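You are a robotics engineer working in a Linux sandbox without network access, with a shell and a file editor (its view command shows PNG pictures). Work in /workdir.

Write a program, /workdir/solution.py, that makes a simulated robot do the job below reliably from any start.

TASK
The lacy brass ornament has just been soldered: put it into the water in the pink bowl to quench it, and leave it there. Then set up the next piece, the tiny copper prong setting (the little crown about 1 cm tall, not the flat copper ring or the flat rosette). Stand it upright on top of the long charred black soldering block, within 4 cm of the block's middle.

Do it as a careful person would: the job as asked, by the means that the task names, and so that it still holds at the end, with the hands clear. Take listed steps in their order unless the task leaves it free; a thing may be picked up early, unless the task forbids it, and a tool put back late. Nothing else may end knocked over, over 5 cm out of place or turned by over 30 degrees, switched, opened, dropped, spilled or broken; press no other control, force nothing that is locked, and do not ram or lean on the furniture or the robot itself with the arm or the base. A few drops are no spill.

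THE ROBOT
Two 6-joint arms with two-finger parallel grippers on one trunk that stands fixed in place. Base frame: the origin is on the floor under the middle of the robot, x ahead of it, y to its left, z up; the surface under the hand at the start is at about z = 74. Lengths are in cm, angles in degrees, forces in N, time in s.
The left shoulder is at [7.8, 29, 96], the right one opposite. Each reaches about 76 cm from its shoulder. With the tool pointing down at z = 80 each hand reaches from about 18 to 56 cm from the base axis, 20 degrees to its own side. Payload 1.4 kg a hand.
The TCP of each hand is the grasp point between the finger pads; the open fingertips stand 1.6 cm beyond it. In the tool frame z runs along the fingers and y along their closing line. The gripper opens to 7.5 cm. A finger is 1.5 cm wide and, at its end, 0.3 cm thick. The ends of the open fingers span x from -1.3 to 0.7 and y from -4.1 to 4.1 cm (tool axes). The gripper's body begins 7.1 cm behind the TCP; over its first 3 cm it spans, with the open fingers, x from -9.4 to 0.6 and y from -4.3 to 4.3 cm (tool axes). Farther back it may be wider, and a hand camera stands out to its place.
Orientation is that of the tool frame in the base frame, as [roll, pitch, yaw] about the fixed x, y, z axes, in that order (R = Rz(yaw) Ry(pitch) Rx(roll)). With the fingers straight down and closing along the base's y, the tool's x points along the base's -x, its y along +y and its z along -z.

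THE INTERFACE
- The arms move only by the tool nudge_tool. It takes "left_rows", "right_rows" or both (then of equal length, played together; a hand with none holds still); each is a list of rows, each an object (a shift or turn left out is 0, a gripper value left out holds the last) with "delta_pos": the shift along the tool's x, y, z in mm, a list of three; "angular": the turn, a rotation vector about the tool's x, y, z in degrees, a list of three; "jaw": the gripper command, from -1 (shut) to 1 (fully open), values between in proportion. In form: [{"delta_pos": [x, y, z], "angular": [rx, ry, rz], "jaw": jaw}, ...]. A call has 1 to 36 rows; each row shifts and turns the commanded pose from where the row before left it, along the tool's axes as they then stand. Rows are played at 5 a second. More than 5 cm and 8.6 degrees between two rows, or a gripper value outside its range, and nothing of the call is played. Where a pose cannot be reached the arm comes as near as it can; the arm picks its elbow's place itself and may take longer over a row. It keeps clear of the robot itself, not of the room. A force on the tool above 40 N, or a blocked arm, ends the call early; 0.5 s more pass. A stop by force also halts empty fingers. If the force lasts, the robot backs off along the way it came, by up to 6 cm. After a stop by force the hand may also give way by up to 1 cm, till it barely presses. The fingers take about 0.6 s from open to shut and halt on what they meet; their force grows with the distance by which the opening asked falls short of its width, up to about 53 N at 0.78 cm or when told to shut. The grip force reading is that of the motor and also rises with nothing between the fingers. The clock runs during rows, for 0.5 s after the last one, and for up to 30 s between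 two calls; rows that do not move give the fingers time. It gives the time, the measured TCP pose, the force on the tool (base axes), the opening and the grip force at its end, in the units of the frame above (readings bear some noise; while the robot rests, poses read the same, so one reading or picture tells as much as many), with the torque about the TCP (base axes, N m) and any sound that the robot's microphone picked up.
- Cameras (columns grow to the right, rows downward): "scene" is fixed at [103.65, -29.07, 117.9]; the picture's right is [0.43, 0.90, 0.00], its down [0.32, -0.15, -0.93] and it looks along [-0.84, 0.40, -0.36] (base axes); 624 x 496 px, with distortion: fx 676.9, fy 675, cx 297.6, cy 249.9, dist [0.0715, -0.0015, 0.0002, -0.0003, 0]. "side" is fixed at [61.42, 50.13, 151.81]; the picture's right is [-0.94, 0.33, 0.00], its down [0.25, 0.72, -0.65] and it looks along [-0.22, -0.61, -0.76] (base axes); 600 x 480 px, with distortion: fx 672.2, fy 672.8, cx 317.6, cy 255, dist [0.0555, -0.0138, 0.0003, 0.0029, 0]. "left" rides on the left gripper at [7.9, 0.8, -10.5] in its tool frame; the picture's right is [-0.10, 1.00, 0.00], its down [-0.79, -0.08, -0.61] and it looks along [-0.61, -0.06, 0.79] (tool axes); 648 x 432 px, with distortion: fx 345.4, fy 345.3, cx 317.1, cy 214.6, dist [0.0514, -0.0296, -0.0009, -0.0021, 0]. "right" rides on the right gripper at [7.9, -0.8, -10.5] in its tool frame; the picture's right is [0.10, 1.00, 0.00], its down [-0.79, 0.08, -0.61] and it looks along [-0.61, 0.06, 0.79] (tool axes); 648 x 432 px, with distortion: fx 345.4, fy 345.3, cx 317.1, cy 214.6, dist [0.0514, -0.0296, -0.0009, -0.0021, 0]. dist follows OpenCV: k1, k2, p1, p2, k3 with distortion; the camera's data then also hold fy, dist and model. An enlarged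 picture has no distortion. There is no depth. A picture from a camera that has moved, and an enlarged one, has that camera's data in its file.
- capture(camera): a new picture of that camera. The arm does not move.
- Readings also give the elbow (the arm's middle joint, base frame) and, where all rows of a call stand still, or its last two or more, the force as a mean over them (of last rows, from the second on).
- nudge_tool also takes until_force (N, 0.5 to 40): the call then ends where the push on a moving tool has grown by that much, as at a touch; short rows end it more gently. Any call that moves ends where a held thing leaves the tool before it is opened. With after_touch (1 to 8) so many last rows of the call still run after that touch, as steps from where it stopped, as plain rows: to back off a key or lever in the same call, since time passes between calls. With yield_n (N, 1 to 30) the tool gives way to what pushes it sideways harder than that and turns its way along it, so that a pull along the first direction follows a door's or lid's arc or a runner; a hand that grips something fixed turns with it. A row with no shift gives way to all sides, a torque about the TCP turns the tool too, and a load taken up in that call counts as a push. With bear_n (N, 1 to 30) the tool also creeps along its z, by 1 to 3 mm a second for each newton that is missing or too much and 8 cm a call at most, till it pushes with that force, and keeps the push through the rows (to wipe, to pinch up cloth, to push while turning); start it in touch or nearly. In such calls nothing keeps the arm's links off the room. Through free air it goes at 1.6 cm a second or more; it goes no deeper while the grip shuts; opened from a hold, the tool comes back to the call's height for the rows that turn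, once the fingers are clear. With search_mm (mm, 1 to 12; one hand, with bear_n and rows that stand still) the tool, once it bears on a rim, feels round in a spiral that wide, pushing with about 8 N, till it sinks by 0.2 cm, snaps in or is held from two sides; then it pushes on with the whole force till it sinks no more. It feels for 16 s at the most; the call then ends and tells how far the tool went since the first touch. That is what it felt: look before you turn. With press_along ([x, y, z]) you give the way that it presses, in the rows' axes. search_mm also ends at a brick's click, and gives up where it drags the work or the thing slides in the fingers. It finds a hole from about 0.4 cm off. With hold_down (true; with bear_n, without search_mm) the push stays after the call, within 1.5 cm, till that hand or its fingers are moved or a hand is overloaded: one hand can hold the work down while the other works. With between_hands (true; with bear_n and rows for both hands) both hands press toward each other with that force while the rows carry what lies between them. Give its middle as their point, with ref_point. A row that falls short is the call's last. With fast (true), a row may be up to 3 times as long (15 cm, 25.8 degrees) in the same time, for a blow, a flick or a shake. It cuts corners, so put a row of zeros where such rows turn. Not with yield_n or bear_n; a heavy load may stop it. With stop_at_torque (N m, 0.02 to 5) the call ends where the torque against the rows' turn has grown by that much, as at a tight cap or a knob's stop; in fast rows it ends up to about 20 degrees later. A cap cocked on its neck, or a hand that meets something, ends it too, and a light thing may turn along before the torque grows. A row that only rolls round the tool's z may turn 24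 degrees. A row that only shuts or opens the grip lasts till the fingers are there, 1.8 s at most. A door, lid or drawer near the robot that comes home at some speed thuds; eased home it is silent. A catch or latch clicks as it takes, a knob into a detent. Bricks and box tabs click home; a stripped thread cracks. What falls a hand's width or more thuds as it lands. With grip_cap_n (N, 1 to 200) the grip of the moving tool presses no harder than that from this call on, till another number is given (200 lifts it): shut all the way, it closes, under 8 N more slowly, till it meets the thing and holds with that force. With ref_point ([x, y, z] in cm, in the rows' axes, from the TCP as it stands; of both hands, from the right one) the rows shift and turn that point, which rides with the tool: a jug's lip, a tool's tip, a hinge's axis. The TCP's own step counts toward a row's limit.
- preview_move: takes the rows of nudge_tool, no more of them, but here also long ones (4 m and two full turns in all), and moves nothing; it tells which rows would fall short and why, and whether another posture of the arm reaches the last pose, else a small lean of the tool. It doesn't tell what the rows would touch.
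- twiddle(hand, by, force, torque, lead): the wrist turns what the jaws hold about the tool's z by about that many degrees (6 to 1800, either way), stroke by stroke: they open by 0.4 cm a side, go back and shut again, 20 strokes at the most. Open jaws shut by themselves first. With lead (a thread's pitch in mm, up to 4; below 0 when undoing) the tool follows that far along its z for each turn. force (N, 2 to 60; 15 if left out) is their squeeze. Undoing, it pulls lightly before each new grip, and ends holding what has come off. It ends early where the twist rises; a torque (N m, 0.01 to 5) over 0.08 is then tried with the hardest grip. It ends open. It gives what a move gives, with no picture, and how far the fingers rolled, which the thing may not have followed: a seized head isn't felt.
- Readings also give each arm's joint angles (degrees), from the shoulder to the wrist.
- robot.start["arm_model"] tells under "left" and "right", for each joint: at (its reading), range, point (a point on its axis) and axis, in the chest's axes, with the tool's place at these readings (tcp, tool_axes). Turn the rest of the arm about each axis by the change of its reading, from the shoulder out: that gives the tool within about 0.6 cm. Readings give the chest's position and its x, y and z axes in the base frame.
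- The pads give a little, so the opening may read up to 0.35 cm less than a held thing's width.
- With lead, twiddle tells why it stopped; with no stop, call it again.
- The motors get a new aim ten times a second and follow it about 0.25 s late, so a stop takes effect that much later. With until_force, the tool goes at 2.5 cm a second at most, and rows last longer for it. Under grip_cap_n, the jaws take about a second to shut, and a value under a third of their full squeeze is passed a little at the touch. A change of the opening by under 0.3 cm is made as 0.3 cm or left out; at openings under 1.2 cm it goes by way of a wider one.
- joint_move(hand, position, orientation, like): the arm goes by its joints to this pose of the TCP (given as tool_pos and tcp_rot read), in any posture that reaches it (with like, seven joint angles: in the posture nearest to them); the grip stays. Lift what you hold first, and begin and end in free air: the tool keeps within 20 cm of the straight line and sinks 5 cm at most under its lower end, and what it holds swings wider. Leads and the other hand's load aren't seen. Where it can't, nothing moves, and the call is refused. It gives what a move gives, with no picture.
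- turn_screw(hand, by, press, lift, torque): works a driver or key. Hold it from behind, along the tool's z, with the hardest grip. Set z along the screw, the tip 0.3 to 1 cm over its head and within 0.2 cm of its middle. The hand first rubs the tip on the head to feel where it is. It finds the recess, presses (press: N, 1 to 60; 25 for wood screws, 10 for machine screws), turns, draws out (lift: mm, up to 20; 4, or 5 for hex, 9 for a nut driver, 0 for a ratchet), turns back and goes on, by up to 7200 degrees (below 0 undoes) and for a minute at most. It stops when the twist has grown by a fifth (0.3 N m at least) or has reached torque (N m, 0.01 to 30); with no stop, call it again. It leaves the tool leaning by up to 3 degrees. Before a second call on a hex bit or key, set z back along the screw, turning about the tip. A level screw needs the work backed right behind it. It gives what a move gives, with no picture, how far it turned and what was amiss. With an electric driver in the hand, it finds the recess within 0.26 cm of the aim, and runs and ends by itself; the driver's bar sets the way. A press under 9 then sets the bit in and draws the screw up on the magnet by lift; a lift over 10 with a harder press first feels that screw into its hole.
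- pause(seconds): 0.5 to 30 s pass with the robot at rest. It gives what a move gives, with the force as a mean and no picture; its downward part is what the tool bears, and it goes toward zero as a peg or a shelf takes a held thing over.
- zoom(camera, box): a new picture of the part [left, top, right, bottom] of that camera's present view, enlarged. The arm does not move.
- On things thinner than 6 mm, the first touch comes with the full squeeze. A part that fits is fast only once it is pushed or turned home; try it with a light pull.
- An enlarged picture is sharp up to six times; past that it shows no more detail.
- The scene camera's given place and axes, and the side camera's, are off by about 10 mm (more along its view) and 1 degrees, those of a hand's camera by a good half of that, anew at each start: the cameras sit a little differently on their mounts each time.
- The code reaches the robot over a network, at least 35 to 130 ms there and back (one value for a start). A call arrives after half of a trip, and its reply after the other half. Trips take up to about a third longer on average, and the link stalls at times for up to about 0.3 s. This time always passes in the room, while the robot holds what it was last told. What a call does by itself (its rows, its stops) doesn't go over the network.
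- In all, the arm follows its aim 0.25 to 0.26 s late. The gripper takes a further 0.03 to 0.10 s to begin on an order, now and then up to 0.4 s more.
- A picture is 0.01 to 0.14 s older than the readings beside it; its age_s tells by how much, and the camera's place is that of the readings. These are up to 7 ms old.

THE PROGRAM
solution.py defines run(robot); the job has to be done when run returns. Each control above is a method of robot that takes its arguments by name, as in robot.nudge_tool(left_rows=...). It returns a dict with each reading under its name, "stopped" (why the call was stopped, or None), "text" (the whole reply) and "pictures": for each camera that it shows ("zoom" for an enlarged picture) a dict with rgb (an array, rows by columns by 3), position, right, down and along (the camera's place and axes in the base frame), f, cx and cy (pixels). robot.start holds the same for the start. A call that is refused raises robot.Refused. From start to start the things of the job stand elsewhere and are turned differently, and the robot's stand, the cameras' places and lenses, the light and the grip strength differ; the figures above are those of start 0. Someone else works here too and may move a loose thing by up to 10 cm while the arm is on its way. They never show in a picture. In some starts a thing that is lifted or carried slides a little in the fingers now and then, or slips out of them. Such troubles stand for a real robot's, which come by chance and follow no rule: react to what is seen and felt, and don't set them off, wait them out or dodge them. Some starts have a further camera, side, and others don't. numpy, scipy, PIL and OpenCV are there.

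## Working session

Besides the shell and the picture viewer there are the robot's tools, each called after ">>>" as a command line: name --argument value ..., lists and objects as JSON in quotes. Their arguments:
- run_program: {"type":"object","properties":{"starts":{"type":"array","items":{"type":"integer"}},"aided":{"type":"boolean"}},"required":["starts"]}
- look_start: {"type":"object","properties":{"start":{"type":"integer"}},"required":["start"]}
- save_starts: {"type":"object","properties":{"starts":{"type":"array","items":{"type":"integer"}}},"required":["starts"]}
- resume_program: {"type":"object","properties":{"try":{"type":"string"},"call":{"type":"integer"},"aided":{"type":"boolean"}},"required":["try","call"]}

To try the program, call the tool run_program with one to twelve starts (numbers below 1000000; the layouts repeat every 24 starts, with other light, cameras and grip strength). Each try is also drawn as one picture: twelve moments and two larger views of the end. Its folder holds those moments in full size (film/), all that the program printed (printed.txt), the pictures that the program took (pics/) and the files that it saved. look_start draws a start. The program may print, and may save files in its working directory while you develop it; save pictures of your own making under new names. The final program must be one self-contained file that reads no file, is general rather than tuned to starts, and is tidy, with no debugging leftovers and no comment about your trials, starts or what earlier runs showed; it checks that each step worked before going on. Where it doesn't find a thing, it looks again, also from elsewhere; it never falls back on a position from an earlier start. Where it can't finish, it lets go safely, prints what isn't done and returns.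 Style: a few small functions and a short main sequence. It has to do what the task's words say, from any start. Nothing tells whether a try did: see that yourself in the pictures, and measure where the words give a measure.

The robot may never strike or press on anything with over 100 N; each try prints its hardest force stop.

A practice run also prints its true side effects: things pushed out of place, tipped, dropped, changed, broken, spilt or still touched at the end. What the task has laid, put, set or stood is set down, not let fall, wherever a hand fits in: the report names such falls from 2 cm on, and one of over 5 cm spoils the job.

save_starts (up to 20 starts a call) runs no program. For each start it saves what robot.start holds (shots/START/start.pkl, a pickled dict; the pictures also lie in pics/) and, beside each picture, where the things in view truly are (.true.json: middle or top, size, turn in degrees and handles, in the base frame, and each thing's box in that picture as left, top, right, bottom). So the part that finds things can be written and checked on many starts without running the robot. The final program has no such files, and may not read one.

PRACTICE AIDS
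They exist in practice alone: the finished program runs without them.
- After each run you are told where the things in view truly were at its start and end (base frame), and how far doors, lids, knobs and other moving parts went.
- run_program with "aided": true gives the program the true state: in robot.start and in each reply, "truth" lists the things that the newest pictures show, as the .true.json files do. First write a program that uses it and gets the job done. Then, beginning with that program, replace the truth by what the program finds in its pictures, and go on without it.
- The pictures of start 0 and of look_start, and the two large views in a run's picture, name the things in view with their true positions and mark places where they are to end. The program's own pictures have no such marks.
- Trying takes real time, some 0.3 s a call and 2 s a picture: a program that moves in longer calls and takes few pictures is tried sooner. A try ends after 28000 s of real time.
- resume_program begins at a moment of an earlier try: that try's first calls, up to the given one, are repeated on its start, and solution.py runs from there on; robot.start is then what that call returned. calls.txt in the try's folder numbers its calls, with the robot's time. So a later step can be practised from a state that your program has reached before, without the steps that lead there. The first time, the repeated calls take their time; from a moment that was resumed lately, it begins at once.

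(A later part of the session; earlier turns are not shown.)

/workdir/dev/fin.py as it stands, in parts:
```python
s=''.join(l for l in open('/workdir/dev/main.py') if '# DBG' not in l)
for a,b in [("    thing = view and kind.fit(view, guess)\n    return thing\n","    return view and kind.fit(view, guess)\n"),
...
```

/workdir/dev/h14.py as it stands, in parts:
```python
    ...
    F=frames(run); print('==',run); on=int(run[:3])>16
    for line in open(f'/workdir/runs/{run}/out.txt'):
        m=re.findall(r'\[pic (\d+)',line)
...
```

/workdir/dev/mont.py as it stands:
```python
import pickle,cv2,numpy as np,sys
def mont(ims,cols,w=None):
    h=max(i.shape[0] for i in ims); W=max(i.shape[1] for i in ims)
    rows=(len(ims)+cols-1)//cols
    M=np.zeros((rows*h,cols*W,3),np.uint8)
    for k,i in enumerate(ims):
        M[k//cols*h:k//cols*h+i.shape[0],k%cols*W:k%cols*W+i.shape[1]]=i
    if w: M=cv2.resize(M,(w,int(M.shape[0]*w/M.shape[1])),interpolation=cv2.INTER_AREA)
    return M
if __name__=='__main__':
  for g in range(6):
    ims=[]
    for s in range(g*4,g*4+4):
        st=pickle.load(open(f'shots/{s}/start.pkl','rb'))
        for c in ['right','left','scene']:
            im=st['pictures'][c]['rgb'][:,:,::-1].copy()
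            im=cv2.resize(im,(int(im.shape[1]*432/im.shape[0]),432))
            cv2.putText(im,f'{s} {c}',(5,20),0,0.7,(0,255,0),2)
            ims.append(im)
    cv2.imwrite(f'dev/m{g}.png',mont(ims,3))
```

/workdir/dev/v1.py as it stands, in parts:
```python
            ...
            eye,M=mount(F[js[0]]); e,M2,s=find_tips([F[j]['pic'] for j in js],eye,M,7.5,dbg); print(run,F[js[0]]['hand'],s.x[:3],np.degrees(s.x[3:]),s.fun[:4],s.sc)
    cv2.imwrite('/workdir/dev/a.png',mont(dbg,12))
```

>>> run_program --starts '[100,101,102,103,104,105,106,107,108,109,110,111]'

```text
start 100: the program ran to its end; ended at 184 s after 143 calls; force stops 0; side effects: none; picture: runs/028_start100/film.png
truly, at the start (base frame, cm): brass filigree ornament middle [35.3, -3.5, 78.2], turned 82.0 degrees; pink quench bowl middle [49.0, -8.0, 76.8], turned -90.0 degrees; copper prong setting middle [47.3, 19.7, 74.4], turned -158.0 degrees; charred soldering block middle [33.6, 6.8, 76.1], turned -90.0 degrees; round wooden block middle [30.3, -12.5, 78.1], turned -90.0 degrees; flux brush middle [23.7, -6.4, 76.8], turned -91.0 degrees; flux dish middle [23.9, -8.6, 75.5], turned -90.0 degrees; steel binding wire middle [29.1, -21.0, 74.0], turned -90.0 degrees; copper halo ring middle [23.5, -17.8, 74.1], turned -90.0 degrees; broken black tile middle [38.7, 9.8, 74.4], turned -90.0 degrees; tiny copper rosette middle [43.5, -18.1, 74.1], turned -90.0 degrees; sooted clay tile middle [28.9, 7.4, 74.4], turned -90.0 degrees; jump ring middle [31.5, -25.2, 74.0], turned -90.0 degrees; chain nose pliers handle middle [23.4, -26.7, 74.5], turned to 0.0 degrees (shut 0.0, open 35.0); chain nose pliers middle [26.2, -26.6, 74.5], turned -90.0 degrees; bent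 copper strip middle [29.7, -29.9, 74.0], turned -90.0 degrees
truly, at the end (base frame, cm): brass filigree ornament middle [49.7, -7.9, 75.3], turned 23.0 degrees; pink quench bowl middle [49.0, -8.0, 76.8], turned -90.0 degrees; copper prong setting middle [33.7, 6.5, 77.8], turned 139.0 degrees; charred soldering block middle [33.6, 6.8, 76.1], turned -90.0 degrees; solder chip middle [35.1, 1.5, 77.4], turned 21.0 degrees; solder chip middle [35.5, 1.4, 77.4], turned -90.0 degrees; solder chip middle [34.9, 1.0, 77.4], turned 58.0 degrees; solder chip middle [35.8, 0.7, 77.4], turned -53.0 degrees; solder chip middle [35.5, 0.5, 77.4], turned -16.0 degrees; sooted clay tile middle [28.9, 7.4, 74.4], turned -90.0 degrees; broken black tile middle [38.7, 9.8, 74.4], turned -90.0 degrees; bright copper wire middle [31.2, -36.4, 74.2], turned -90.0 degrees; clay crucible middle [35.5, -38.2, 75.4], turned -98.0 degrees; brass square middle [31.6, -34.4, 74.0], turned -90.0 degrees; chain nose pliers middle [26.2, -26.6, 74.5], turned -90.0 degrees; thick copper wire middle [32.2, -36.9, 74.1], turned -90.0 degrees
truly, parts that move: chain nose pliers handle turns from 0 (shut) to 35 (open) degrees: 0 at the start, 0 to 0 on the way, 0 at the end; blue lined tool drawer slides from 0 (shut) to 330 (open) mm: 0 at the start, 0 to 0 on the way, 0 at the end
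Done: the ornament lies in the water and the crown stands on the block.

start 101: the program ran to its end; ended at 175 s after 137 calls; force stops 0; side effects: none; picture: runs/028_start101/film.png
truly, at the start (base frame, cm): brass filigree ornament middle [45.4, -4.1, 78.2], turned -90.0 degrees; pink quench bowl middle [59.0, -8.0, 76.8], turned -90.0 degrees; copper prong setting middle [59.3, 8.1, 74.4], turned -54.0 degrees; charred soldering block middle [43.6, 6.8, 76.1], turned -90.0 degrees; flux brush middle [33.7, -6.4, 76.8], turned -91.0 degrees; round wooden block middle [40.3, -12.5, 78.1], turned -90.0 degrees; flux dish middle [33.9, -8.6, 75.5], turned -90.0 degrees; copper halo ring middle [33.5, -17.8, 74.1], turned -90.0 degrees; steel binding wire middle [39.0, -21.0, 74.0], turned -90.0 degrees; sooted clay tile middle [38.9, 7.4, 74.4], turned -90.0 degrees; chain nose pliers handle middle [33.4, -26.7, 74.5], turned to 0.0 degrees (shut 0.0, open 35.0); chain nose pliers middle [36.2, -26.6, 74.5], turned -90.0 degrees; bent copper strip middle [39.6, -29.9, 74.0], turned -90.0 degrees; broken black tile middle [48.7, 9.8, 74.4], turned -90.0 degrees; tiny copper rosette middle [53.5, -18.1, 74.1], turned -90.0 degrees; brass square middle [41.6, -34.4, 74.0], turned -90.0 degrees
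truly, at the end (base frame, cm): brass filigree ornament middle [58.9, -8.1, 75.3], turned -150.0 degrees; pink quench bowl middle [59.0, -8.0, 76.8], turned -90.0 degrees; copper prong setting middle [43.8, 6.5, 77.8], turned -32.0 degrees; charred soldering block middle [43.6, 6.7, 76.1], turned -90.0 degrees; sooted clay tile middle [38.9, 7.4, 74.4], turned -90.0 degrees; solder chip middle [45.2, 1.5, 77.4], turned 21.0 degrees; solder chip middle [45.0, 1.0, 77.4], turned 58.0 degrees; solder chip middle [45.5, 1.4, 77.4], turned -90.0 degrees; solder chip middle [45.5, 0.5, 77.4], turned -16.0 degrees; solder chip middle [45.8, 0.7, 77.4], turned -53.0 degrees; chain nose pliers handle middle [33.4, -26.7, 74.5], turned to 0.0 degrees (shut 0.0, open 35.0); chain nose pliers middle [36.2, -26.6, 74.5], turned -90.0 degrees; flux brush middle [33.7, -6.4, 76.8], turned -91.0 degrees; bent copper strip middle [39.6, -29.9, 74.0], turned -90.0 degrees; fine copper wire middle [39.2, -38.3, 74.0], turned -90.0 degrees; broken black tile middle [48.7, 9.8, 74.4], turned -90.0 degrees
truly, parts that move: chain nose pliers handle turns from 0 (shut) to 35 (open) degrees: 0 at the start, 0 to 0 on the way, 0 at the end; blue lined tool drawer slides from 0 (shut) to 330 (open) mm: 0 at the start, 0 to 0 on the way, 0 at the end
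Done: the ornament lies in the water and the crown stands on the block.

start 102: the program ran to its end; ended at 166 s after 137 calls; force stops 0; side effects: none; picture: runs/028_start102/film.png
truly, at the start (base frame, cm): brass filigree ornament middle [40.4, -4.0, 78.2], turned -90.0 degrees; pink quench bowl middle [54.0, -8.0, 76.8], turned -90.0 degrees; copper prong setting middle [52.1, 16.2, 74.4], turned 144.0 degrees; charred soldering block middle [38.6, 6.8, 76.1], turned -90.0 degrees; rusty chasing punch middle [34.4, -44.2, 74.6], turned -90.0 degrees; brass shanked ball burr middle [32.9, -48.7, 74.2], turned -90.0 degrees; fine copper wire middle [34.9, -44.2, 74.0], turned -90.0 degrees; fine copper wire middle [35.1, -43.9, 74.0], turned -90.0 degrees; sooted clay tile middle [33.9, 7.4, 74.4], turned -90.0 degrees; fine copper wire middle [34.2, -38.3, 74.0], turned -90.0 degrees; small plastic disc middle [31.0, -55.9, 74.2], turned -90.0 degrees; bright copper wire middle [36.2, -36.4, 74.2], turned -90.0 degrees; thick copper wire middle [37.2, -36.9, 74.1], turned -90.0 degrees; clay crucible middle [40.5, -38.2, 75.4], turned -98.0 degrees; red wire coil middle [41.0, -49.1, 75.9], turned -90.0 degrees; brass sheet middle [39.8, -49.4, 74.0], turned -90.0 degrees
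truly, at the end (base frame, cm): brass filigree ornament middle [53.7, -8.6, 75.3], turned -149.0 degrees; pink quench bowl middle [54.1, -8.2, 76.8], turned -90.0 degrees; copper prong setting middle [38.6, 6.7, 77.8], turned 144.0 degrees; charred soldering block middle [38.6, 6.7, 76.1], turned -90.0 degrees; solder chip middle [40.1, 1.4, 77.4], turned 21.0 degrees; solder chip middle [39.9, 1.0, 77.4], turned 58.0 degrees; solder chip middle [40.5, 1.4, 77.4], turned -90.0 degrees; sooted clay tile middle [33.9, 7.4, 74.4], turned -90.0 degrees; solder chip middle [40.5, 0.5, 77.4], turned -16.0 degrees; solder chip middle [40.7, 0.6, 77.4], turned -53.0 degrees; chain nose pliers middle [31.2, -26.6, 74.5], turned -90.0 degrees; chain nose pliers handle middle [28.4, -26.7, 74.5], turned to 0.0 degrees (shut 0.0, open 35.0); broken black tile middle [43.7, 9.8, 74.4], turned -90.0 degrees; bent copper strip middle [34.7, -29.9, 74.0], turned -90.0 degrees; fine copper wire middle [34.2, -38.3, 74.0], turned -90.0 degrees; bright copper wire middle [36.2, -36.4, 74.2], turned -90.0 degrees
truly, parts that move: chain nose pliers handle turns from 0 (shut) to 35 (open) degrees: 0 at the start, 0 to 0 on the way, 0 at the end; blue lined tool drawer slides from 0 (shut) to 330 (open) mm: 0 at the start, 0 to 0 on the way, 0 at the end
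Done: the ornament lies in the water and the crown stands on the block.

start 103: the program ran to its end; ended at 165 s after 139 calls; force stops 0; side effects: none; picture: runs/028_start103/film.png
truly, at the start (base frame, cm): brass filigree ornament middle [35.4, -9.1, 78.2], turned -90.0 degrees; pink quench bowl middle [49.0, -13.0, 76.8], turned -90.0 degrees; copper prong setting middle [49.3, 4.1, 74.4], turned 86.0 degrees; charred soldering block middle [33.6, 1.8, 76.1], turned -90.0 degrees; round wooden block middle [30.3, -17.5, 78.1], turned -90.0 degrees; flux brush middle [23.7, -11.4, 76.8], turned -91.0 degrees; flux dish middle [23.9, -13.6, 75.5], turned -90.0 degrees; copper halo ring middle [23.5, -22.8, 74.1], turned -90.0 degrees; steel binding wire middle [29.0, -26.0, 74.0], turned -90.0 degrees; tiny copper rosette middle [43.5, -23.1, 74.1], turned -90.0 degrees; jump ring middle [31.5, -30.2, 74.0], turned -90.0 degrees; sooted clay tile middle [28.9, 2.4, 74.4], turned -90.0 degrees; chain nose pliers handle middle [23.4, -31.7, 74.5], turned to 0.0 degrees (shut 0.0, open 35.0); bent wire snippet middle [33.9, -32.7, 74.0], turned -90.0 degrees; chain nose pliers middle [26.2, -31.6, 74.5], turned -90.0 degrees; fine copper wire middle [44.7, -28.0, 74.0], turned -90.0 degrees
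truly, at the end (base frame, cm): brass filigree ornament middle [48.2, -13.4, 75.3], turned -152.0 degrees; pink quench bowl middle [49.0, -13.0, 76.8], turned -90.0 degrees; copper prong setting middle [34.0, 2.0, 77.8], turned 43.0 degrees; charred soldering block middle [33.6, 1.8, 76.1], turned -90.0 degrees; chain nose pliers middle [26.2, -31.6, 74.5], turned -90.0 degrees; chain nose pliers handle middle [23.4, -31.7, 74.5], turned to 0.0 degrees (shut 0.0, open 35.0); bent copper strip middle [29.6, -34.9, 74.0], turned -90.0 degrees; broken black tile middle [38.7, 4.8, 74.4], turned -90.0 degrees; jump ring middle [31.5, -30.2, 74.0], turned -90.0 degrees; solder chip middle [35.2, -3.5, 77.4], turned 21.0 degrees; solder chip middle [35.5, -3.6, 77.4], turned -90.0 degrees; brass square middle [31.6, -39.4, 74.0], turned -90.0 degrees; solder chip middle [35.0, -4.0, 77.4], turned 58.0 degrees; sooted clay tile middle [28.9, 2.4, 74.4], turned -90.0 degrees; bright copper wire middle [31.2, -41.4, 74.2], turned -90.0 degrees; bright copper wire middle [34.1, -38.9, 74.1], turned -90.0 degrees
truly, parts that move: chain nose pliers handle turns from 0 (shut) to 35 (open) degrees: 0 at the start, 0 to 0 on the way, 0 at the end; blue lined tool drawer slides from 0 (shut) to 330 (open) mm: 0 at the start, 0 to 0 on the way, 0 at the end; steel tweezers leaf turns from 0 (shut) to 5 (open) degrees: -0 at the start, -0 to -0 on the way, -0 at the end
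Done: the ornament lies in the water and the crown stands on the block.

start 104: the program ran to its end; ended at 194 s after 161 calls; force stops 0; side effects: none; picture: runs/028_start104/film.png
truly, at the start (base frame, cm): brass filigree ornament middle [35.4, -4.0, 78.2], turned -90.0 degrees; pink quench bowl middle [49.0, -8.0, 76.8], turned -90.0 degrees; copper prong setting middle [51.3, 18.0, 74.4], turned 84.0 degrees; charred soldering block middle [33.6, 6.8, 76.1], turned -90.0 degrees; rusty chasing punch middle [29.4, -44.2, 74.6], turned -90.0 degrees; fine copper wire middle [29.9, -44.2, 74.0], turned -90.0 degrees; brass shanked ball burr middle [27.9, -48.7, 74.2], turned -90.0 degrees; fine copper wire middle [30.1, -43.9, 74.0], turned -90.0 degrees; red wire coil middle [36.0, -49.1, 75.9], turned -90.0 degrees; sooted clay tile middle [28.9, 7.4, 74.4], turned -90.0 degrees; fine copper wire middle [29.2, -38.3, 74.0], turned -90.0 degrees; clay crucible middle [35.5, -38.2, 75.4], turned -98.0 degrees; brass sheet middle [34.8, -49.4, 74.0], turned -90.0 degrees; thick copper wire middle [32.2, -36.9, 74.1], turned -90.0 degrees; bright copper wire middle [31.2, -36.4, 74.2], turned -90.0 degrees; broken black tile middle [38.7, 9.8, 74.4], turned -90.0 degrees
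truly, at the end (base frame, cm): brass filigree ornament middle [48.5, -8.5, 75.3], turned -148.0 degrees; pink quench bowl middle [49.0, -8.0, 76.8], turned -90.0 degrees; copper prong setting middle [33.5, 6.5, 77.8], turned 49.0 degrees; charred soldering block middle [33.6, 6.7, 76.1], turned -90.0 degrees; solder chip middle [35.1, 1.5, 77.4], turned 21.0 degrees; solder chip middle [35.5, 1.4, 77.4], turned -90.0 degrees; solder chip middle [34.9, 1.0, 77.4], turned 58.0 degrees; solder chip middle [35.8, 0.7, 77.4], turned -53.0 degrees; solder chip middle [35.5, 0.5, 77.4], turned -16.0 degrees; sooted clay tile middle [28.9, 7.4, 74.4], turned -90.0 degrees; broken black tile middle [38.7, 9.8, 74.4], turned -90.0 degrees; bright copper wire middle [31.2, -36.4, 74.2], turned -90.0 degrees; chain nose pliers middle [26.2, -26.6, 74.5], turned -90.0 degrees; brass square middle [31.6, -34.4, 74.0], turned -90.0 degrees; clay crucible middle [35.5, -38.2, 75.4], turned -98.0 degrees; bent copper strip middle [29.7, -29.9, 74.0], turned -90.0 degrees
truly, parts that move: chain nose pliers handle turns from 0 (shut) to 35 (open) degrees: 0 at the start, 0 to 0 on the way, 0 at the end
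Done: the ornament lies in the water and the crown stands on the block.

start 105: the program ran to its end; ended at 204 s after 161 calls; force stops 0; side effects: none; picture: runs/028_start105/film.png
truly, at the start (base frame, cm): brass filigree ornament middle [40.4, -9.1, 78.2], turned -90.0 degrees; pink quench bowl middle [54.0, -13.0, 76.8], turned -90.0 degrees; copper prong setting middle [56.7, 5.8, 74.4], turned -104.0 degrees; charred soldering block middle [38.6, 1.8, 76.1], turned -90.0 degrees; flux brush middle [28.7, -11.4, 76.8], turned -91.0 degrees; round wooden block middle [35.3, -17.5, 78.1], turned -90.0 degrees; flux dish middle [28.9, -13.6, 75.5], turned -90.0 degrees; copper halo ring middle [28.5, -22.8, 74.1], turned -90.0 degrees; sooted clay tile middle [33.9, 2.4, 74.4], turned -90.0 degrees; steel binding wire middle [34.0, -26.0, 74.0], turned -90.0 degrees; broken black tile middle [43.7, 4.8, 74.4], turned -90.0 degrees; jump ring middle [36.5, -30.2, 74.0], turned -90.0 degrees; chain nose pliers handle middle [28.4, -31.7, 74.5], turned to 0.0 degrees (shut 0.0, open 35.0); chain nose pliers middle [31.2, -31.6, 74.5], turned -90.0 degrees; tiny copper rosette middle [48.5, -23.1, 74.1], turned -90.0 degrees; bent copper strip middle [34.6, -34.9, 74.0], turned -90.0 degrees
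truly, at the end (base frame, cm): brass filigree ornament middle [53.5, -13.3, 75.3], turned -152.0 degrees; pink quench bowl middle [54.0, -13.0, 76.8], turned -90.0 degrees; copper prong setting middle [38.9, 1.3, 77.8], turned -131.0 degrees; charred soldering block middle [38.6, 1.7, 76.1], turned -90.0 degrees; sooted clay tile middle [33.9, 2.4, 74.4], turned -90.0 degrees; chain nose pliers handle middle [28.4, -31.7, 74.5], turned to 0.0 degrees (shut 0.0, open 35.0); chain nose pliers middle [31.2, -31.6, 74.5], turned -90.0 degrees; solder chip middle [40.1, -3.5, 77.4], turned 21.0 degrees; solder chip middle [40.5, -3.6, 77.4], turned -90.0 degrees; solder chip middle [39.9, -4.0, 77.4], turned 58.0 degrees; solder chip middle [40.8, -4.3, 77.4], turned -53.0 degrees; solder chip middle [40.5, -4.5, 77.4], turned -16.0 degrees; broken black tile middle [43.7, 4.8, 74.4], turned -90.0 degrees; bent copper strip middle [34.6, -34.9, 74.0], turned -90.0 degrees; brass square middle [36.6, -39.4, 74.0], turned -90.0 degrees; steel binding wire middle [34.0, -26.0, 74.0], turned -90.0 degrees
truly, parts that move: chain nose pliers handle turns from 0 (shut) to 35 (open) degrees: 0 at the start, 0 to 0 on the way, 0 at the end; blue lined tool drawer slides from 0 (shut) to 330 (open) mm: 0 at the start, 0 to 0 on the way, 0 at the end
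Done: the ornament lies in the water and the crown stands on the block.

start 106: the program ran to its end; ended at 168 s after 134 calls; force stops 0; side effects: none; picture: runs/028_start106/film.png
truly, at the start (base frame, cm): brass filigree ornament middle [35.4, -4.1, 78.2], turned -90.0 degrees; pink quench bowl middle [49.0, -8.0, 76.8], turned -90.0 degrees; copper prong setting middle [59.0, 14.9, 74.4], turned -22.0 degrees; charred soldering block middle [33.6, 6.8, 76.1], turned -90.0 degrees; rusty chasing punch middle [29.4, -44.2, 74.6], turned -90.0 degrees; brass shanked ball burr middle [27.9, -48.7, 74.2], turned -90.0 degrees; fine copper wire middle [29.9, -44.2, 74.0], turned -90.0 degrees; fine copper wire middle [30.1, -43.9, 74.0], turned -90.0 degrees; sooted clay tile middle [28.9, 7.4, 74.4], turned -90.0 degrees; red wire coil middle [36.0, -49.1, 75.9], turned -90.0 degrees; fine copper wire middle [29.2, -38.3, 74.0], turned -90.0 degrees; clay crucible middle [35.5, -38.2, 75.4], turned -98.0 degrees; broken black tile middle [38.7, 9.8, 74.4], turned -90.0 degrees; brass sheet middle [34.8, -49.4, 74.0], turned -90.0 degrees; thick copper wire middle [32.2, -36.9, 74.1], turned -90.0 degrees; bright copper wire middle [31.2, -36.4, 74.2], turned -90.0 degrees
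truly, at the end (base frame, cm): brass filigree ornament middle [48.3, -8.5, 75.3], turned -146.0 degrees; pink quench bowl middle [49.0, -8.0, 76.8], turned -90.0 degrees; copper prong setting middle [33.6, 6.6, 77.8], turned -41.0 degrees; charred soldering block middle [33.6, 6.7, 76.1], turned -90.0 degrees; solder chip middle [35.2, 1.5, 77.4], turned 21.0 degrees; solder chip middle [35.6, 1.4, 77.4], turned -90.0 degrees; solder chip middle [35.0, 1.0, 77.4], turned 58.0 degrees; solder chip middle [35.8, 0.7, 77.4], turned -53.0 degrees; solder chip middle [35.5, 0.5, 77.4], turned -16.0 degrees; sooted clay tile middle [28.9, 7.4, 74.4], turned -90.0 degrees; broken black tile middle [38.7, 9.8, 74.4], turned -90.0 degrees; bright copper wire middle [31.2, -36.4, 74.2], turned -90.0 degrees; clay crucible middle [35.5, -38.2, 75.4], turned -98.0 degrees; brass square middle [31.6, -34.4, 74.0], turned -90.0 degrees; chain nose pliers middle [26.2, -26.6, 74.5], turned -90.0 degrees; thick copper wire middle [32.2, -36.9, 74.1], turned -90.0 degrees
truly, parts that move: chain nose pliers handle turns from 0 (shut) to 35 (open) degrees: 0 at the start, 0 to 0 on the way, 0 at the end; blue lined tool drawer slides from 0 (shut) to 330 (open) mm: 0 at the start, 0 to 0 on the way, 0 at the end
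Done: the ornament lies in the water and the crown stands on the block.

start 107: the program ran to its end; ended at 173 s after 135 calls; force stops 0; side effects: none; picture: runs/028_start107/film.png
truly, at the start (base frame, cm): brass filigree ornament middle [40.4, -4.1, 78.2], turned -90.0 degrees; pink quench bowl middle [54.0, -8.0, 76.8], turned -90.0 degrees; copper prong setting middle [61.9, 16.4, 74.4], turned 16.0 degrees; charred soldering block middle [38.6, 6.8, 76.1], turned -90.0 degrees; round wooden block middle [35.3, -12.5, 78.1], turned -90.0 degrees; flux brush middle [28.7, -6.4, 76.8], turned -91.0 degrees; flux dish middle [28.9, -8.6, 75.5], turned -90.0 degrees; copper halo ring middle [28.5, -17.8, 74.1], turned -90.0 degrees; sooted clay tile middle [33.9, 7.4, 74.4], turned -90.0 degrees; steel binding wire middle [34.0, -21.0, 74.0], turned -90.0 degrees; chain nose pliers handle middle [28.4, -26.7, 74.5], turned to 0.0 degrees (shut 0.0, open 35.0); broken black tile middle [43.7, 9.8, 74.4], turned -90.0 degrees; jump ring middle [36.5, -25.2, 74.0], turned -90.0 degrees; chain nose pliers middle [31.2, -26.6, 74.5], turned -90.0 degrees; bent copper strip middle [34.6, -29.9, 74.0], turned -90.0 degrees; tiny copper rosette middle [48.5, -18.1, 74.1], turned -90.0 degrees
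truly, at the end (base frame, cm): brass filigree ornament middle [53.6, -8.6, 75.3], turned -150.0 degrees; pink quench bowl middle [54.0, -8.0, 76.8], turned -90.0 degrees; copper prong setting middle [38.9, 6.2, 77.8], turned -36.0 degrees; charred soldering block middle [38.6, 6.7, 76.1], turned -90.0 degrees; solder chip middle [40.2, 1.5, 77.4], turned 21.0 degrees; solder chip middle [40.0, 1.0, 77.4], turned 58.0 degrees; solder chip middle [40.6, 1.4, 77.4], turned -90.0 degrees; sooted clay tile middle [33.9, 7.4, 74.4], turned -90.0 degrees; solder chip middle [40.5, 0.5, 77.4], turned -16.0 degrees; solder chip middle [40.8, 0.7, 77.4], turned -53.0 degrees; broken black tile middle [43.7, 9.8, 74.4], turned -90.0 degrees; chain nose pliers middle [31.2, -26.6, 74.5], turned -90.0 degrees; chain nose pliers handle middle [28.4, -26.7, 74.5], turned to 0.0 degrees (shut 0.0, open 35.0); bent copper strip middle [34.6, -29.9, 74.0], turned -90.0 degrees; fine copper wire middle [34.2, -38.3, 74.0], turned -90.0 degrees; bright copper wire middle [36.2, -36.4, 74.2], turned -90.0 degrees
truly, parts that move: chain nose pliers handle turns from 0 (shut) to 35 (open) degrees: 0 at the start, 0 to 0 on the way, 0 at the end; blue lined tool drawer slides from 0 (shut) to 330 (open) mm: 0 at the start, 0 to 0 on the way, 0 at the end
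Done: the ornament lies in the water and the crown stands on the block.

start 108: the program ran to its end; ended at 169 s after 132 calls; force stops 0; side effects: none; picture: runs/028_start108/film.png
truly, at the start (base frame, cm): brass filigree ornament middle [40.4, -9.1, 78.2], turned -90.0 degrees; pink quench bowl middle [54.0, -13.0, 76.8], turned -90.0 degrees; copper prong setting middle [51.2, 10.3, 74.4], turned 0.0 degrees; charred soldering block middle [38.6, 1.8, 76.1], turned -90.0 degrees; round wooden block middle [35.3, -17.5, 78.1], turned -90.0 degrees; flux brush middle [28.7, -11.4, 76.8], turned -91.0 degrees; flux dish middle [28.9, -13.6, 75.5], turned -90.0 degrees; copper halo ring middle [28.5, -22.8, 74.1], turned -90.0 degrees; sooted clay tile middle [33.9, 2.4, 74.4], turned -90.0 degrees; steel binding wire middle [34.0, -26.0, 74.0], turned -90.0 degrees; broken black tile middle [43.7, 4.8, 74.4], turned -90.0 degrees; chain nose pliers handle middle [28.4, -31.7, 74.5], turned to 0.0 degrees (shut 0.0, open 35.0); jump ring middle [36.5, -30.2, 74.0], turned -90.0 degrees; chain nose pliers middle [31.2, -31.6, 74.5], turned -90.0 degrees; bent copper strip middle [34.6, -34.9, 74.0], turned -90.0 degrees; tiny copper rosette middle [48.5, -23.1, 74.1], turned -90.0 degrees
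truly, at the end (base frame, cm): brass filigree ornament middle [53.5, -13.8, 75.3], turned -152.0 degrees; pink quench bowl middle [54.0, -13.0, 76.8], turned -90.0 degrees; copper prong setting middle [38.8, 1.6, 77.8], turned -41.0 degrees; charred soldering block middle [38.6, 1.7, 76.1], turned -90.0 degrees; sooted clay tile middle [33.9, 2.4, 74.4], turned -90.0 degrees; chain nose pliers handle middle [28.4, -31.7, 74.5], turned to 0.0 degrees (shut 0.0, open 35.0); chain nose pliers middle [31.2, -31.6, 74.5], turned -90.0 degrees; solder chip middle [40.1, -3.5, 77.4], turned 21.0 degrees; solder chip middle [40.5, -3.6, 77.4], turned -90.0 degrees; solder chip middle [39.9, -4.0, 77.4], turned 58.0 degrees; broken black tile middle [43.7, 4.8, 74.4], turned -90.0 degrees; solder chip middle [40.8, -4.3, 77.4], turned -53.0 degrees; solder chip middle [40.5, -4.5, 77.4], turned -16.0 degrees; bent copper strip middle [34.6, -34.9, 74.0], turned -90.0 degrees; jump ring middle [36.5, -30.2, 74.0], turned -90.0 degrees; brass square middle [36.6, -39.4, 74.0], turned -90.0 degrees
truly, parts that move: chain nose pliers handle turns from 0 (shut) to 35 (open) degrees: 0 at the start, 0 to 0 on the way, 0 at the end; blue lined tool drawer slides from 0 (shut) to 330 (open) mm: 0 at the start, 0 to 0 on the way, 0 at the end
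Done: the ornament lies in the water and the crown stands on the block.

start 109: the program ran to its end; ended at 166 s after 134 calls; force stops 0; side effects: none; picture: runs/028_start109/film.png
truly, at the start (base frame, cm): brass filigree ornament middle [35.4, -4.1, 78.2], turned -90.0 degrees; pink quench bowl middle [49.0, -8.0, 76.8], turned -90.0 degrees; copper prong setting middle [51.0, 10.5, 74.4], turned 176.0 degrees; charred soldering block middle [33.6, 6.8, 76.1], turned -90.0 degrees; round wooden block middle [30.3, -12.5, 78.1], turned -90.0 degrees; flux brush middle [23.7, -6.4, 76.8], turned -91.0 degrees; flux dish middle [23.9, -8.6, 75.5], turned -90.0 degrees; sooted clay tile middle [28.9, 7.4, 74.4], turned -90.0 degrees; steel binding wire middle [29.0, -21.0, 74.0], turned -90.0 degrees; copper halo ring middle [23.5, -17.8, 74.1], turned -90.0 degrees; broken black tile middle [38.7, 9.8, 74.4], turned -90.0 degrees; jump ring middle [31.5, -25.2, 74.0], turned -90.0 degrees; chain nose pliers handle middle [23.4, -26.7, 74.5], turned to 0.0 degrees (shut 0.0, open 35.0); chain nose pliers middle [26.2, -26.6, 74.5], turned -90.0 degrees; tiny copper rosette middle [43.5, -18.1, 74.1], turned -90.0 degrees; bent copper strip middle [29.6, -29.9, 74.0], turned -90.0 degrees
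truly, at the end (base frame, cm): brass filigree ornament middle [48.6, -8.4, 75.3], turned -147.0 degrees; pink quench bowl middle [49.0, -8.0, 76.8], turned -90.0 degrees; copper prong setting middle [33.3, 6.3, 77.8], turned 140.0 degrees; charred soldering block middle [33.5, 6.7, 76.1], turned -90.0 degrees; solder chip middle [35.1, 1.4, 77.4], turned 21.0 degrees; solder chip middle [35.5, 1.3, 77.4], turned -90.0 degrees; solder chip middle [34.9, 0.9, 77.4], turned 58.0 degrees; solder chip middle [35.7, 0.6, 77.4], turned -53.0 degrees; solder chip middle [35.4, 0.5, 77.4], turned -16.0 degrees; sooted clay tile middle [28.9, 7.4, 74.4], turned -90.0 degrees; broken black tile middle [38.7, 9.8, 74.4], turned -90.0 degrees; bright copper wire middle [31.2, -36.4, 74.2], turned -90.0 degrees; clay crucible middle [35.5, -38.2, 75.4], turned -98.0 degrees; brass square middle [31.6, -34.4, 74.0], turned -90.0 degrees; chain nose pliers middle [26.2, -26.6, 74.5], turned -90.0 degrees; thick copper wire middle [32.2, -36.9, 74.1], turned -90.0 degrees
truly, parts that move: chain nose pliers handle turns from 0 (shut) to 35 (open) degrees: 0 at the start, 0 to 0 on the way, 0 at the end
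Done: the ornament lies in the water and the crown stands on the block.

start 110: the program ran to its end; ended at 165 s after 134 calls; force stops 0; side effects: none; picture: runs/028_start110/film.png
truly, at the start (base frame, cm): brass filigree ornament middle [40.8, -3.2, 78.2], turned 91.0 degrees; pink quench bowl middle [54.0, -8.0, 76.8], turned -90.0 degrees; copper prong setting middle [59.1, 19.0, 74.4], turned 12.0 degrees; charred soldering block middle [38.6, 6.8, 76.1], turned -90.0 degrees; sooted clay tile middle [33.9, 7.4, 74.4], turned -90.0 degrees; flux brush middle [28.7, -6.4, 76.8], turned -91.0 degrees; round wooden block middle [35.3, -12.5, 78.1], turned -90.0 degrees; broken black tile middle [43.7, 9.8, 74.4], turned -90.0 degrees; flux dish middle [28.9, -8.6, 75.5], turned -90.0 degrees; copper halo ring middle [28.5, -17.8, 74.1], turned -90.0 degrees; steel binding wire middle [34.0, -21.0, 74.0], turned -90.0 degrees; chain nose pliers handle middle [28.4, -26.7, 74.5], turned to 0.0 degrees (shut 0.0, open 35.0); chain nose pliers middle [31.2, -26.6, 74.5], turned -90.0 degrees; bent copper strip middle [34.6, -29.9, 74.0], turned -90.0 degrees; tiny copper rosette middle [48.5, -18.1, 74.1], turned -90.0 degrees; brass square middle [36.6, -34.4, 74.0], turned -90.0 degrees
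truly, at the end (base frame, cm): brass filigree ornament middle [55.0, -7.7, 75.3], turned 22.0 degrees; pink quench bowl middle [54.0, -8.0, 76.8], turned -90.0 degrees; copper prong setting middle [38.8, 6.5, 77.8], turned -36.0 degrees; charred soldering block middle [38.6, 6.7, 76.1], turned -90.0 degrees; solder chip middle [40.2, 1.5, 77.4], turned 21.0 degrees; solder chip middle [40.0, 1.0, 77.4], turned 58.0 degrees; solder chip middle [40.6, 1.4, 77.4], turned -90.0 degrees; sooted clay tile middle [33.9, 7.4, 74.4], turned -90.0 degrees; solder chip middle [40.5, 0.5, 77.4], turned -16.0 degrees; solder chip middle [40.8, 0.7, 77.4], turned -53.0 degrees; broken black tile middle [43.7, 9.8, 74.4], turned -90.0 degrees; chain nose pliers middle [31.2, -26.6, 74.5], turned -90.0 degrees; chain nose pliers handle middle [28.4, -26.7, 74.5], turned to 0.0 degrees (shut 0.0, open 35.0); bent copper strip middle [34.6, -29.9, 74.0], turned -90.0 degrees; fine copper wire middle [34.2, -38.3, 74.0], turned -90.0 degrees; bright copper wire middle [36.2, -36.4, 74.2], turned -90.0 degrees
truly, parts that move: chain nose pliers handle turns from 0 (shut) to 35 (open) degrees: 0 at the start, 0 to 0 on the way, 0 at the end; blue lined tool drawer slides from 0 (shut) to 330 (open) mm: 0 at the start, 0 to 0 on the way, 0 at the end
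Done: the ornament lies in the water and the crown stands on the block.

start 111: the program ran to its end; ended at 249 s after 202 calls; force stops 0; side effects: none; picture: runs/028_start111/film.png
truly, at the start (base frame, cm): brass filigree ornament middle [35.4, 0.9, 78.2], turned -90.0 degrees; pink quench bowl middle [49.0, -3.0, 76.8], turned -90.0 degrees; copper prong setting middle [59.3, 21.4, 74.4], turned -179.0 degrees; charred soldering block middle [33.6, 11.8, 76.1], turned -90.0 degrees; rusty chasing punch middle [29.4, -39.2, 74.6], turned -90.0 degrees; brass shanked ball burr middle [27.9, -43.7, 74.2], turned -90.0 degrees; fine copper wire middle [29.9, -39.2, 74.0], turned -90.0 degrees; red wire coil middle [36.0, -44.1, 75.9], turned -90.0 degrees; fine copper wire middle [30.1, -38.9, 74.0], turned -90.0 degrees; phone middle [33.3, -58.1, 79.4], turned -132.0 degrees; brass sheet middle [34.8, -44.4, 74.0], turned -90.0 degrees; small plastic disc middle [26.0, -50.9, 74.2], turned -90.0 degrees; clay crucible middle [35.5, -33.2, 75.4], turned -98.0 degrees; brass sheet middle [38.1, -43.2, 74.0], turned -90.0 degrees; fine copper wire middle [29.2, -33.3, 74.0], turned -90.0 degrees; balled tissue middle [37.9, -50.0, 74.9]
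truly, at the end (base frame, cm): brass filigree ornament middle [48.3, -3.5, 75.3], turned -142.0 degrees; pink quench bowl middle [49.0, -3.0, 76.8], turned -90.0 degrees; copper prong setting middle [33.4, 11.5, 77.8], turned 146.0 degrees; charred soldering block middle [33.6, 11.7, 76.1], turned -90.0 degrees; solder chip middle [35.2, 6.5, 77.4], turned 21.0 degrees; solder chip middle [35.5, 6.4, 77.4], turned -90.0 degrees; solder chip middle [35.0, 6.0, 77.4], turned 58.0 degrees; solder chip middle [35.5, 5.5, 77.4], turned -16.0 degrees; solder chip middle [35.8, 5.7, 77.4], turned -53.0 degrees; sooted clay tile middle [28.9, 12.4, 74.4], turned -90.0 degrees; clay crucible middle [35.5, -33.2, 75.4], turned -98.0 degrees; rusty chasing punch middle [29.4, -39.2, 74.6], turned -90.0 degrees; fine copper wire middle [29.2, -33.3, 74.0], turned -90.0 degrees; broken black tile middle [38.7, 14.8, 74.4], turned -90.0 degrees; bright copper wire middle [31.2, -31.4, 74.2], turned -90.0 degrees; thick copper wire middle [32.2, -31.9, 74.1], turned -90.0 degrees
truly, parts that move: chain nose pliers handle turns from 0 (shut) to 35 (open) degrees: 0 at the start, 0 to 0 on the way, 0 at the end
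Done: the ornament lies in the water and the crown stands on the block.
```

```bash
cd /workdir; ls runs/028_start111 runs/028_start111/pics | tail -30; cat > dev/ends.py <<'E'
import sys,glob,cv2,numpy as np
sys.path.insert(0,'/workdir/dev')
from mont import mont
ims=[]
for d in sorted(glob.glob('/workdir/runs/'+sys.argv[1]+'_*')):
    z=sorted(glob.glob(d+'/pics/*zoom*.png'))
    im=cv2.imread(z[int(sys.argv[2])]); h,w=im.shape[:2]; im=im[h//6:-h//6,w//4:-w//4].copy(); im=cv2.resize(im,(324,288))
    cv2.putText(im,d.split('start')[1],(5,25),0,0.9,(0,255,0),2); ims.append(im)
cv2.imwrite('/workdir/dev/a.png',mont(ims,4,1296))
E
python3 dev/ends.py 028 -2
```

```text
171_zoom.json
171_zoom.png
173_zoom.json
173_zoom.png
175_zoom.json
175_zoom.png
178_zoom.json
178_zoom.png
189_zoom.json
189_zoom.png
216_left.json
216_left.png
218_left.json
218_left.png
220_left.json
220_left.png
222_left.json
222_left.png
224_left.json
224_left.png
225_left.json
225_left.png
226_zoom.json
226_zoom.png
229_zoom.json
229_zoom.png
231_left.json
231_left.png
232_zoom.json
232_zoom.png
```

View /workdir/dev/a.png

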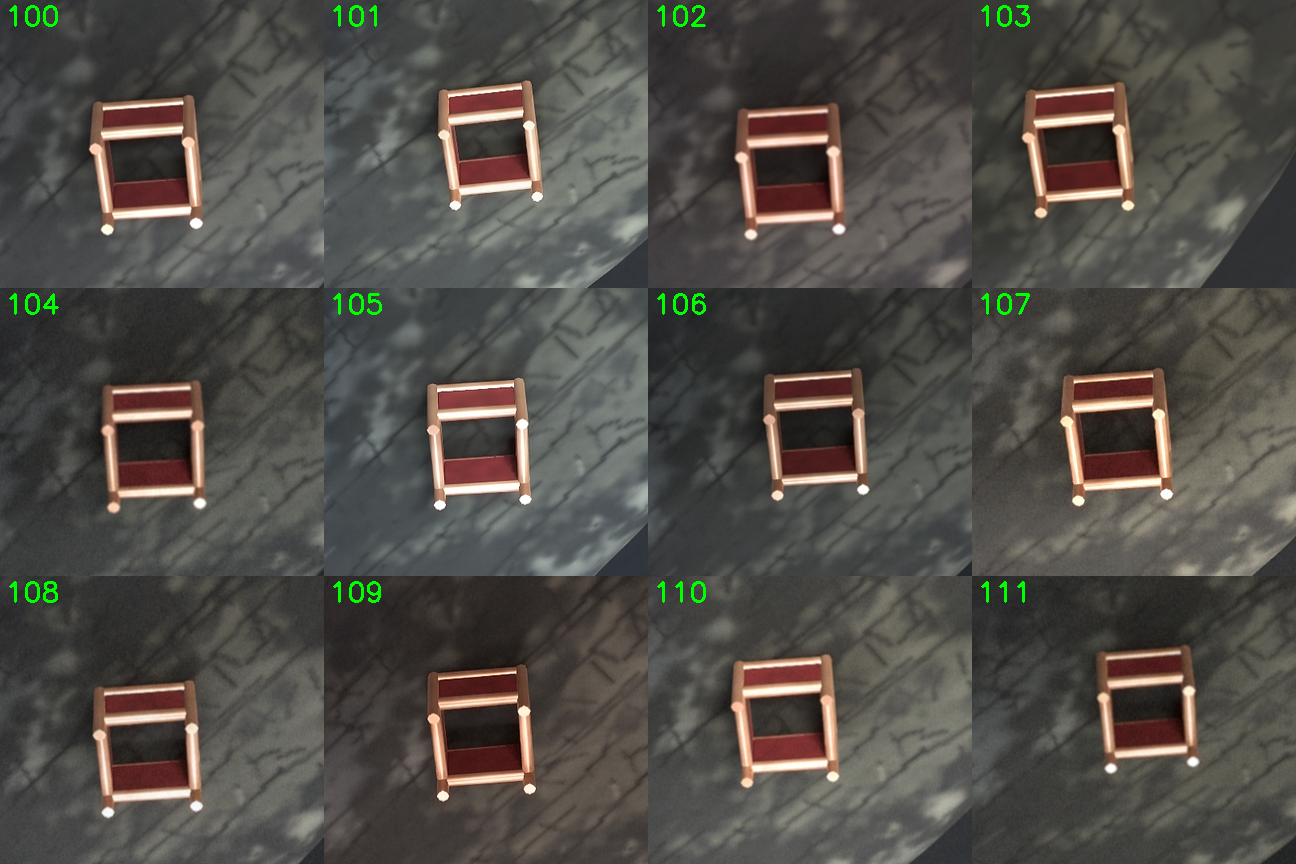

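View /workdir/runs/028_start111/film.png

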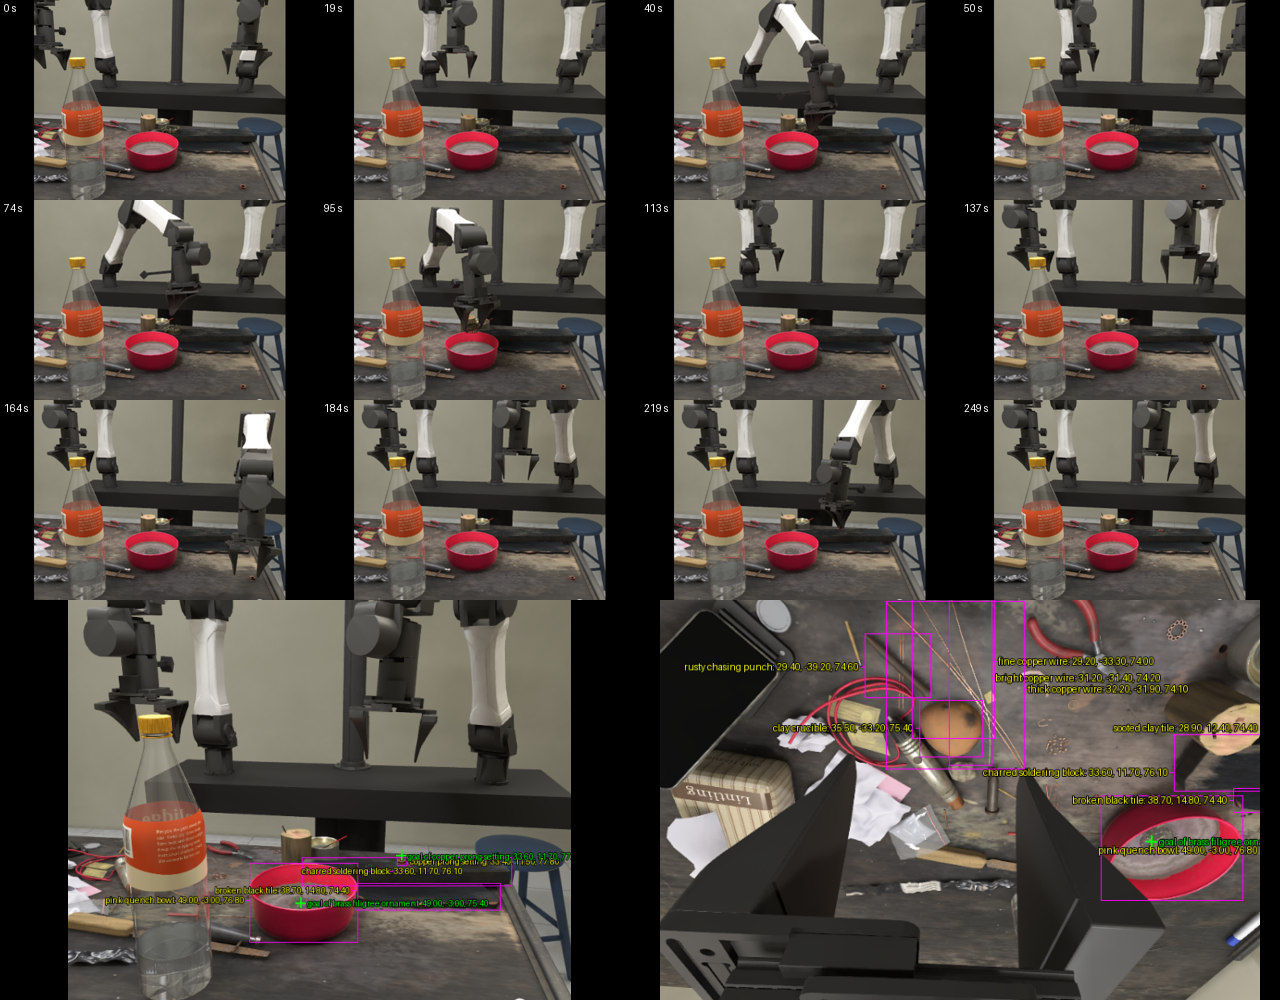

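```bash
cd /workdir; head -c 900 runs/028_start111/calls.txt; echo; for s in 104 105 111; do echo == $s; grep -n -i -E "stop|left the|refus" runs/028_start$s/calls.txt | cut -c1-200; ls runs/028_start$s/pics | grep png | sed 's/.png//' | tr '\n' ' '; echo; done
```

```text
1 1.4 s nudge_tool
2 3.8 s nudge_tool
3 5.1 s nudge_tool
4 5.2 s capture
5 6.8 s nudge_tool
6 6.8 s capture
7 8.4 s nudge_tool
8 8.5 s capture
9 10.1 s nudge_tool
10 10.1 s capture
11 11.3 s nudge_tool
12 11.3 s capture
13 18.6 s capture
14 18.8 s zoom
15 22.0 s nudge_tool
16 25.6 s nudge_tool
17 25.6 s zoom
18 28.0 s nudge_tool
19 28.8 s nudge_tool
20 28.9 s zoom
21 30.7 s nudge_tool
22 30.8 s zoom
23 32.4 s nudge_tool
24 33.2 s nudge_tool
25 34.0 s nudge_tool
26 34.8 s nudge_tool
27 35.5 s nudge_tool
28 35.6 s zoom
29 39.7 s nudge_tool
30 40.7 s nudge_tool
31 43.5 s nudge_tool
32 45.0 s nudge_tool
33 45.8 s nudge_tool
34 46.6 s nudge_tool
35 50.1 s nudge_tool
36 50.9 s nudge_tool
37 52.5 s nudge_tool
38 52.5 s capture
39 54.2 s nudge_tool
40 54.3 s capture
41 56.0 s nudge_tool
42 56.1 s capture
43 57.7 s nudge_tool
44 57.7 s capture
45 58.9 s nudge_tool
46 59.0 s capture
47 67.2 s capt
== 104
000_left 000_right 000_scene 000_side 005_right 007_right 009_right 011_right 014_right 015_right 017_zoom 022_zoom 024_zoom 028_zoom 035_zoom 044_right 066_right 069_right 071_right 073_right 075_right 080_left 082_left 085_left 087_left 089_left 090_left 092_zoom 093_zoom 095_zoom 099_zoom 102_zoom 110_left 112_left 114_left 116_left 119_left 120_left 121_zoom 122_zoom 125_zoom 127_zoom 131_zoom 133_zoom 145_zoom 171_left 173_left 175_left 178_left 180_left 181_left 182_zoom 185_zoom 187_left 188_zoom 
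== 105
000_left 000_right 000_scene 000_side 004_right 007_right 009_right 011_right 013_right 014_right 016_zoom 021_zoom 023_zoom 027_zoom 034_zoom 043_right 063_right 065_right 068_right 070_right 072_right 077_left 080_left 082_left 084_left 086_left 087_left 089_zoom 090_zoom 092_zoom 095_zoom 097_zoom 104_left 107_left 109_left 111_left 113_left 114_left 116_zoom 117_zoom 118_zoom 120_zoom 124_zoom 126_zoom 128_zoom 141_zoom 169_left 171_left 174_left 176_left 178_left 179_left 180_zoom 183_zoom 185_left 186_zoom 
== 111
000_left 000_right 000_scene 000_side 005_right 007_right 009_right 011_right 014_right 015_right 017_zoom 021_zoom 024_zoom 027_zoom 033_zoom 046_right 048_right 051_right 053_right 055_right 056_right 058_zoom 063_zoom 065_zoom 069_zoom 075_zoom 084_right 104_right 106_right 108_right 110_right 112_right 118_left 120_left 122_left 125_left 127_left 128_left 129_zoom 130_zoom 132_zoom 133_zoom 135_left 136_zoom 137_zoom 138_zoom 141_zoom 143_zoom 146_zoom 157_left 159_left 161_left 163_left 165_left 166_left 168_zoom 169_zoom 171_zoom 173_zoom 175_zoom 178_zoom 189_zoom 216_left 218_left 220_left 222_left 224_left 225_left 226_zoom 229_zoom 231_left 232_zoom 
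```

```bash
cd /workdir; cat > dev/sp.py <<'E'
import sys,glob,cv2,numpy as np
sys.path.insert(0,'/workdir/dev')
from mont import mont
ims=[]
for a in sys.argv[3:]:
    run,ids=a.split(':')
    for i in ids.split(','):
        f=glob.glob(f'/workdir/runs/{run}/pics/{int(i):03d}_*.png')[0]
        im=cv2.resize(cv2.imread(f),(648,432)); cv2.putText(im,run.split('start')[1]+':'+i,(5,35),0,1.3,(0,255,0),3); ims.append(im)
cv2.imwrite('/workdir/dev/a.png',mont(ims,int(sys.argv[1]),int(sys.argv[2])))
E
python3 dev/sp.py 6 1800 028_start104:93,95,99,102,122,125 028_start105:90,92,95,97,118,120 028_start111:27,33,46,58,69,75,138,141,143,146,169,171
```

```text
(no output)
```

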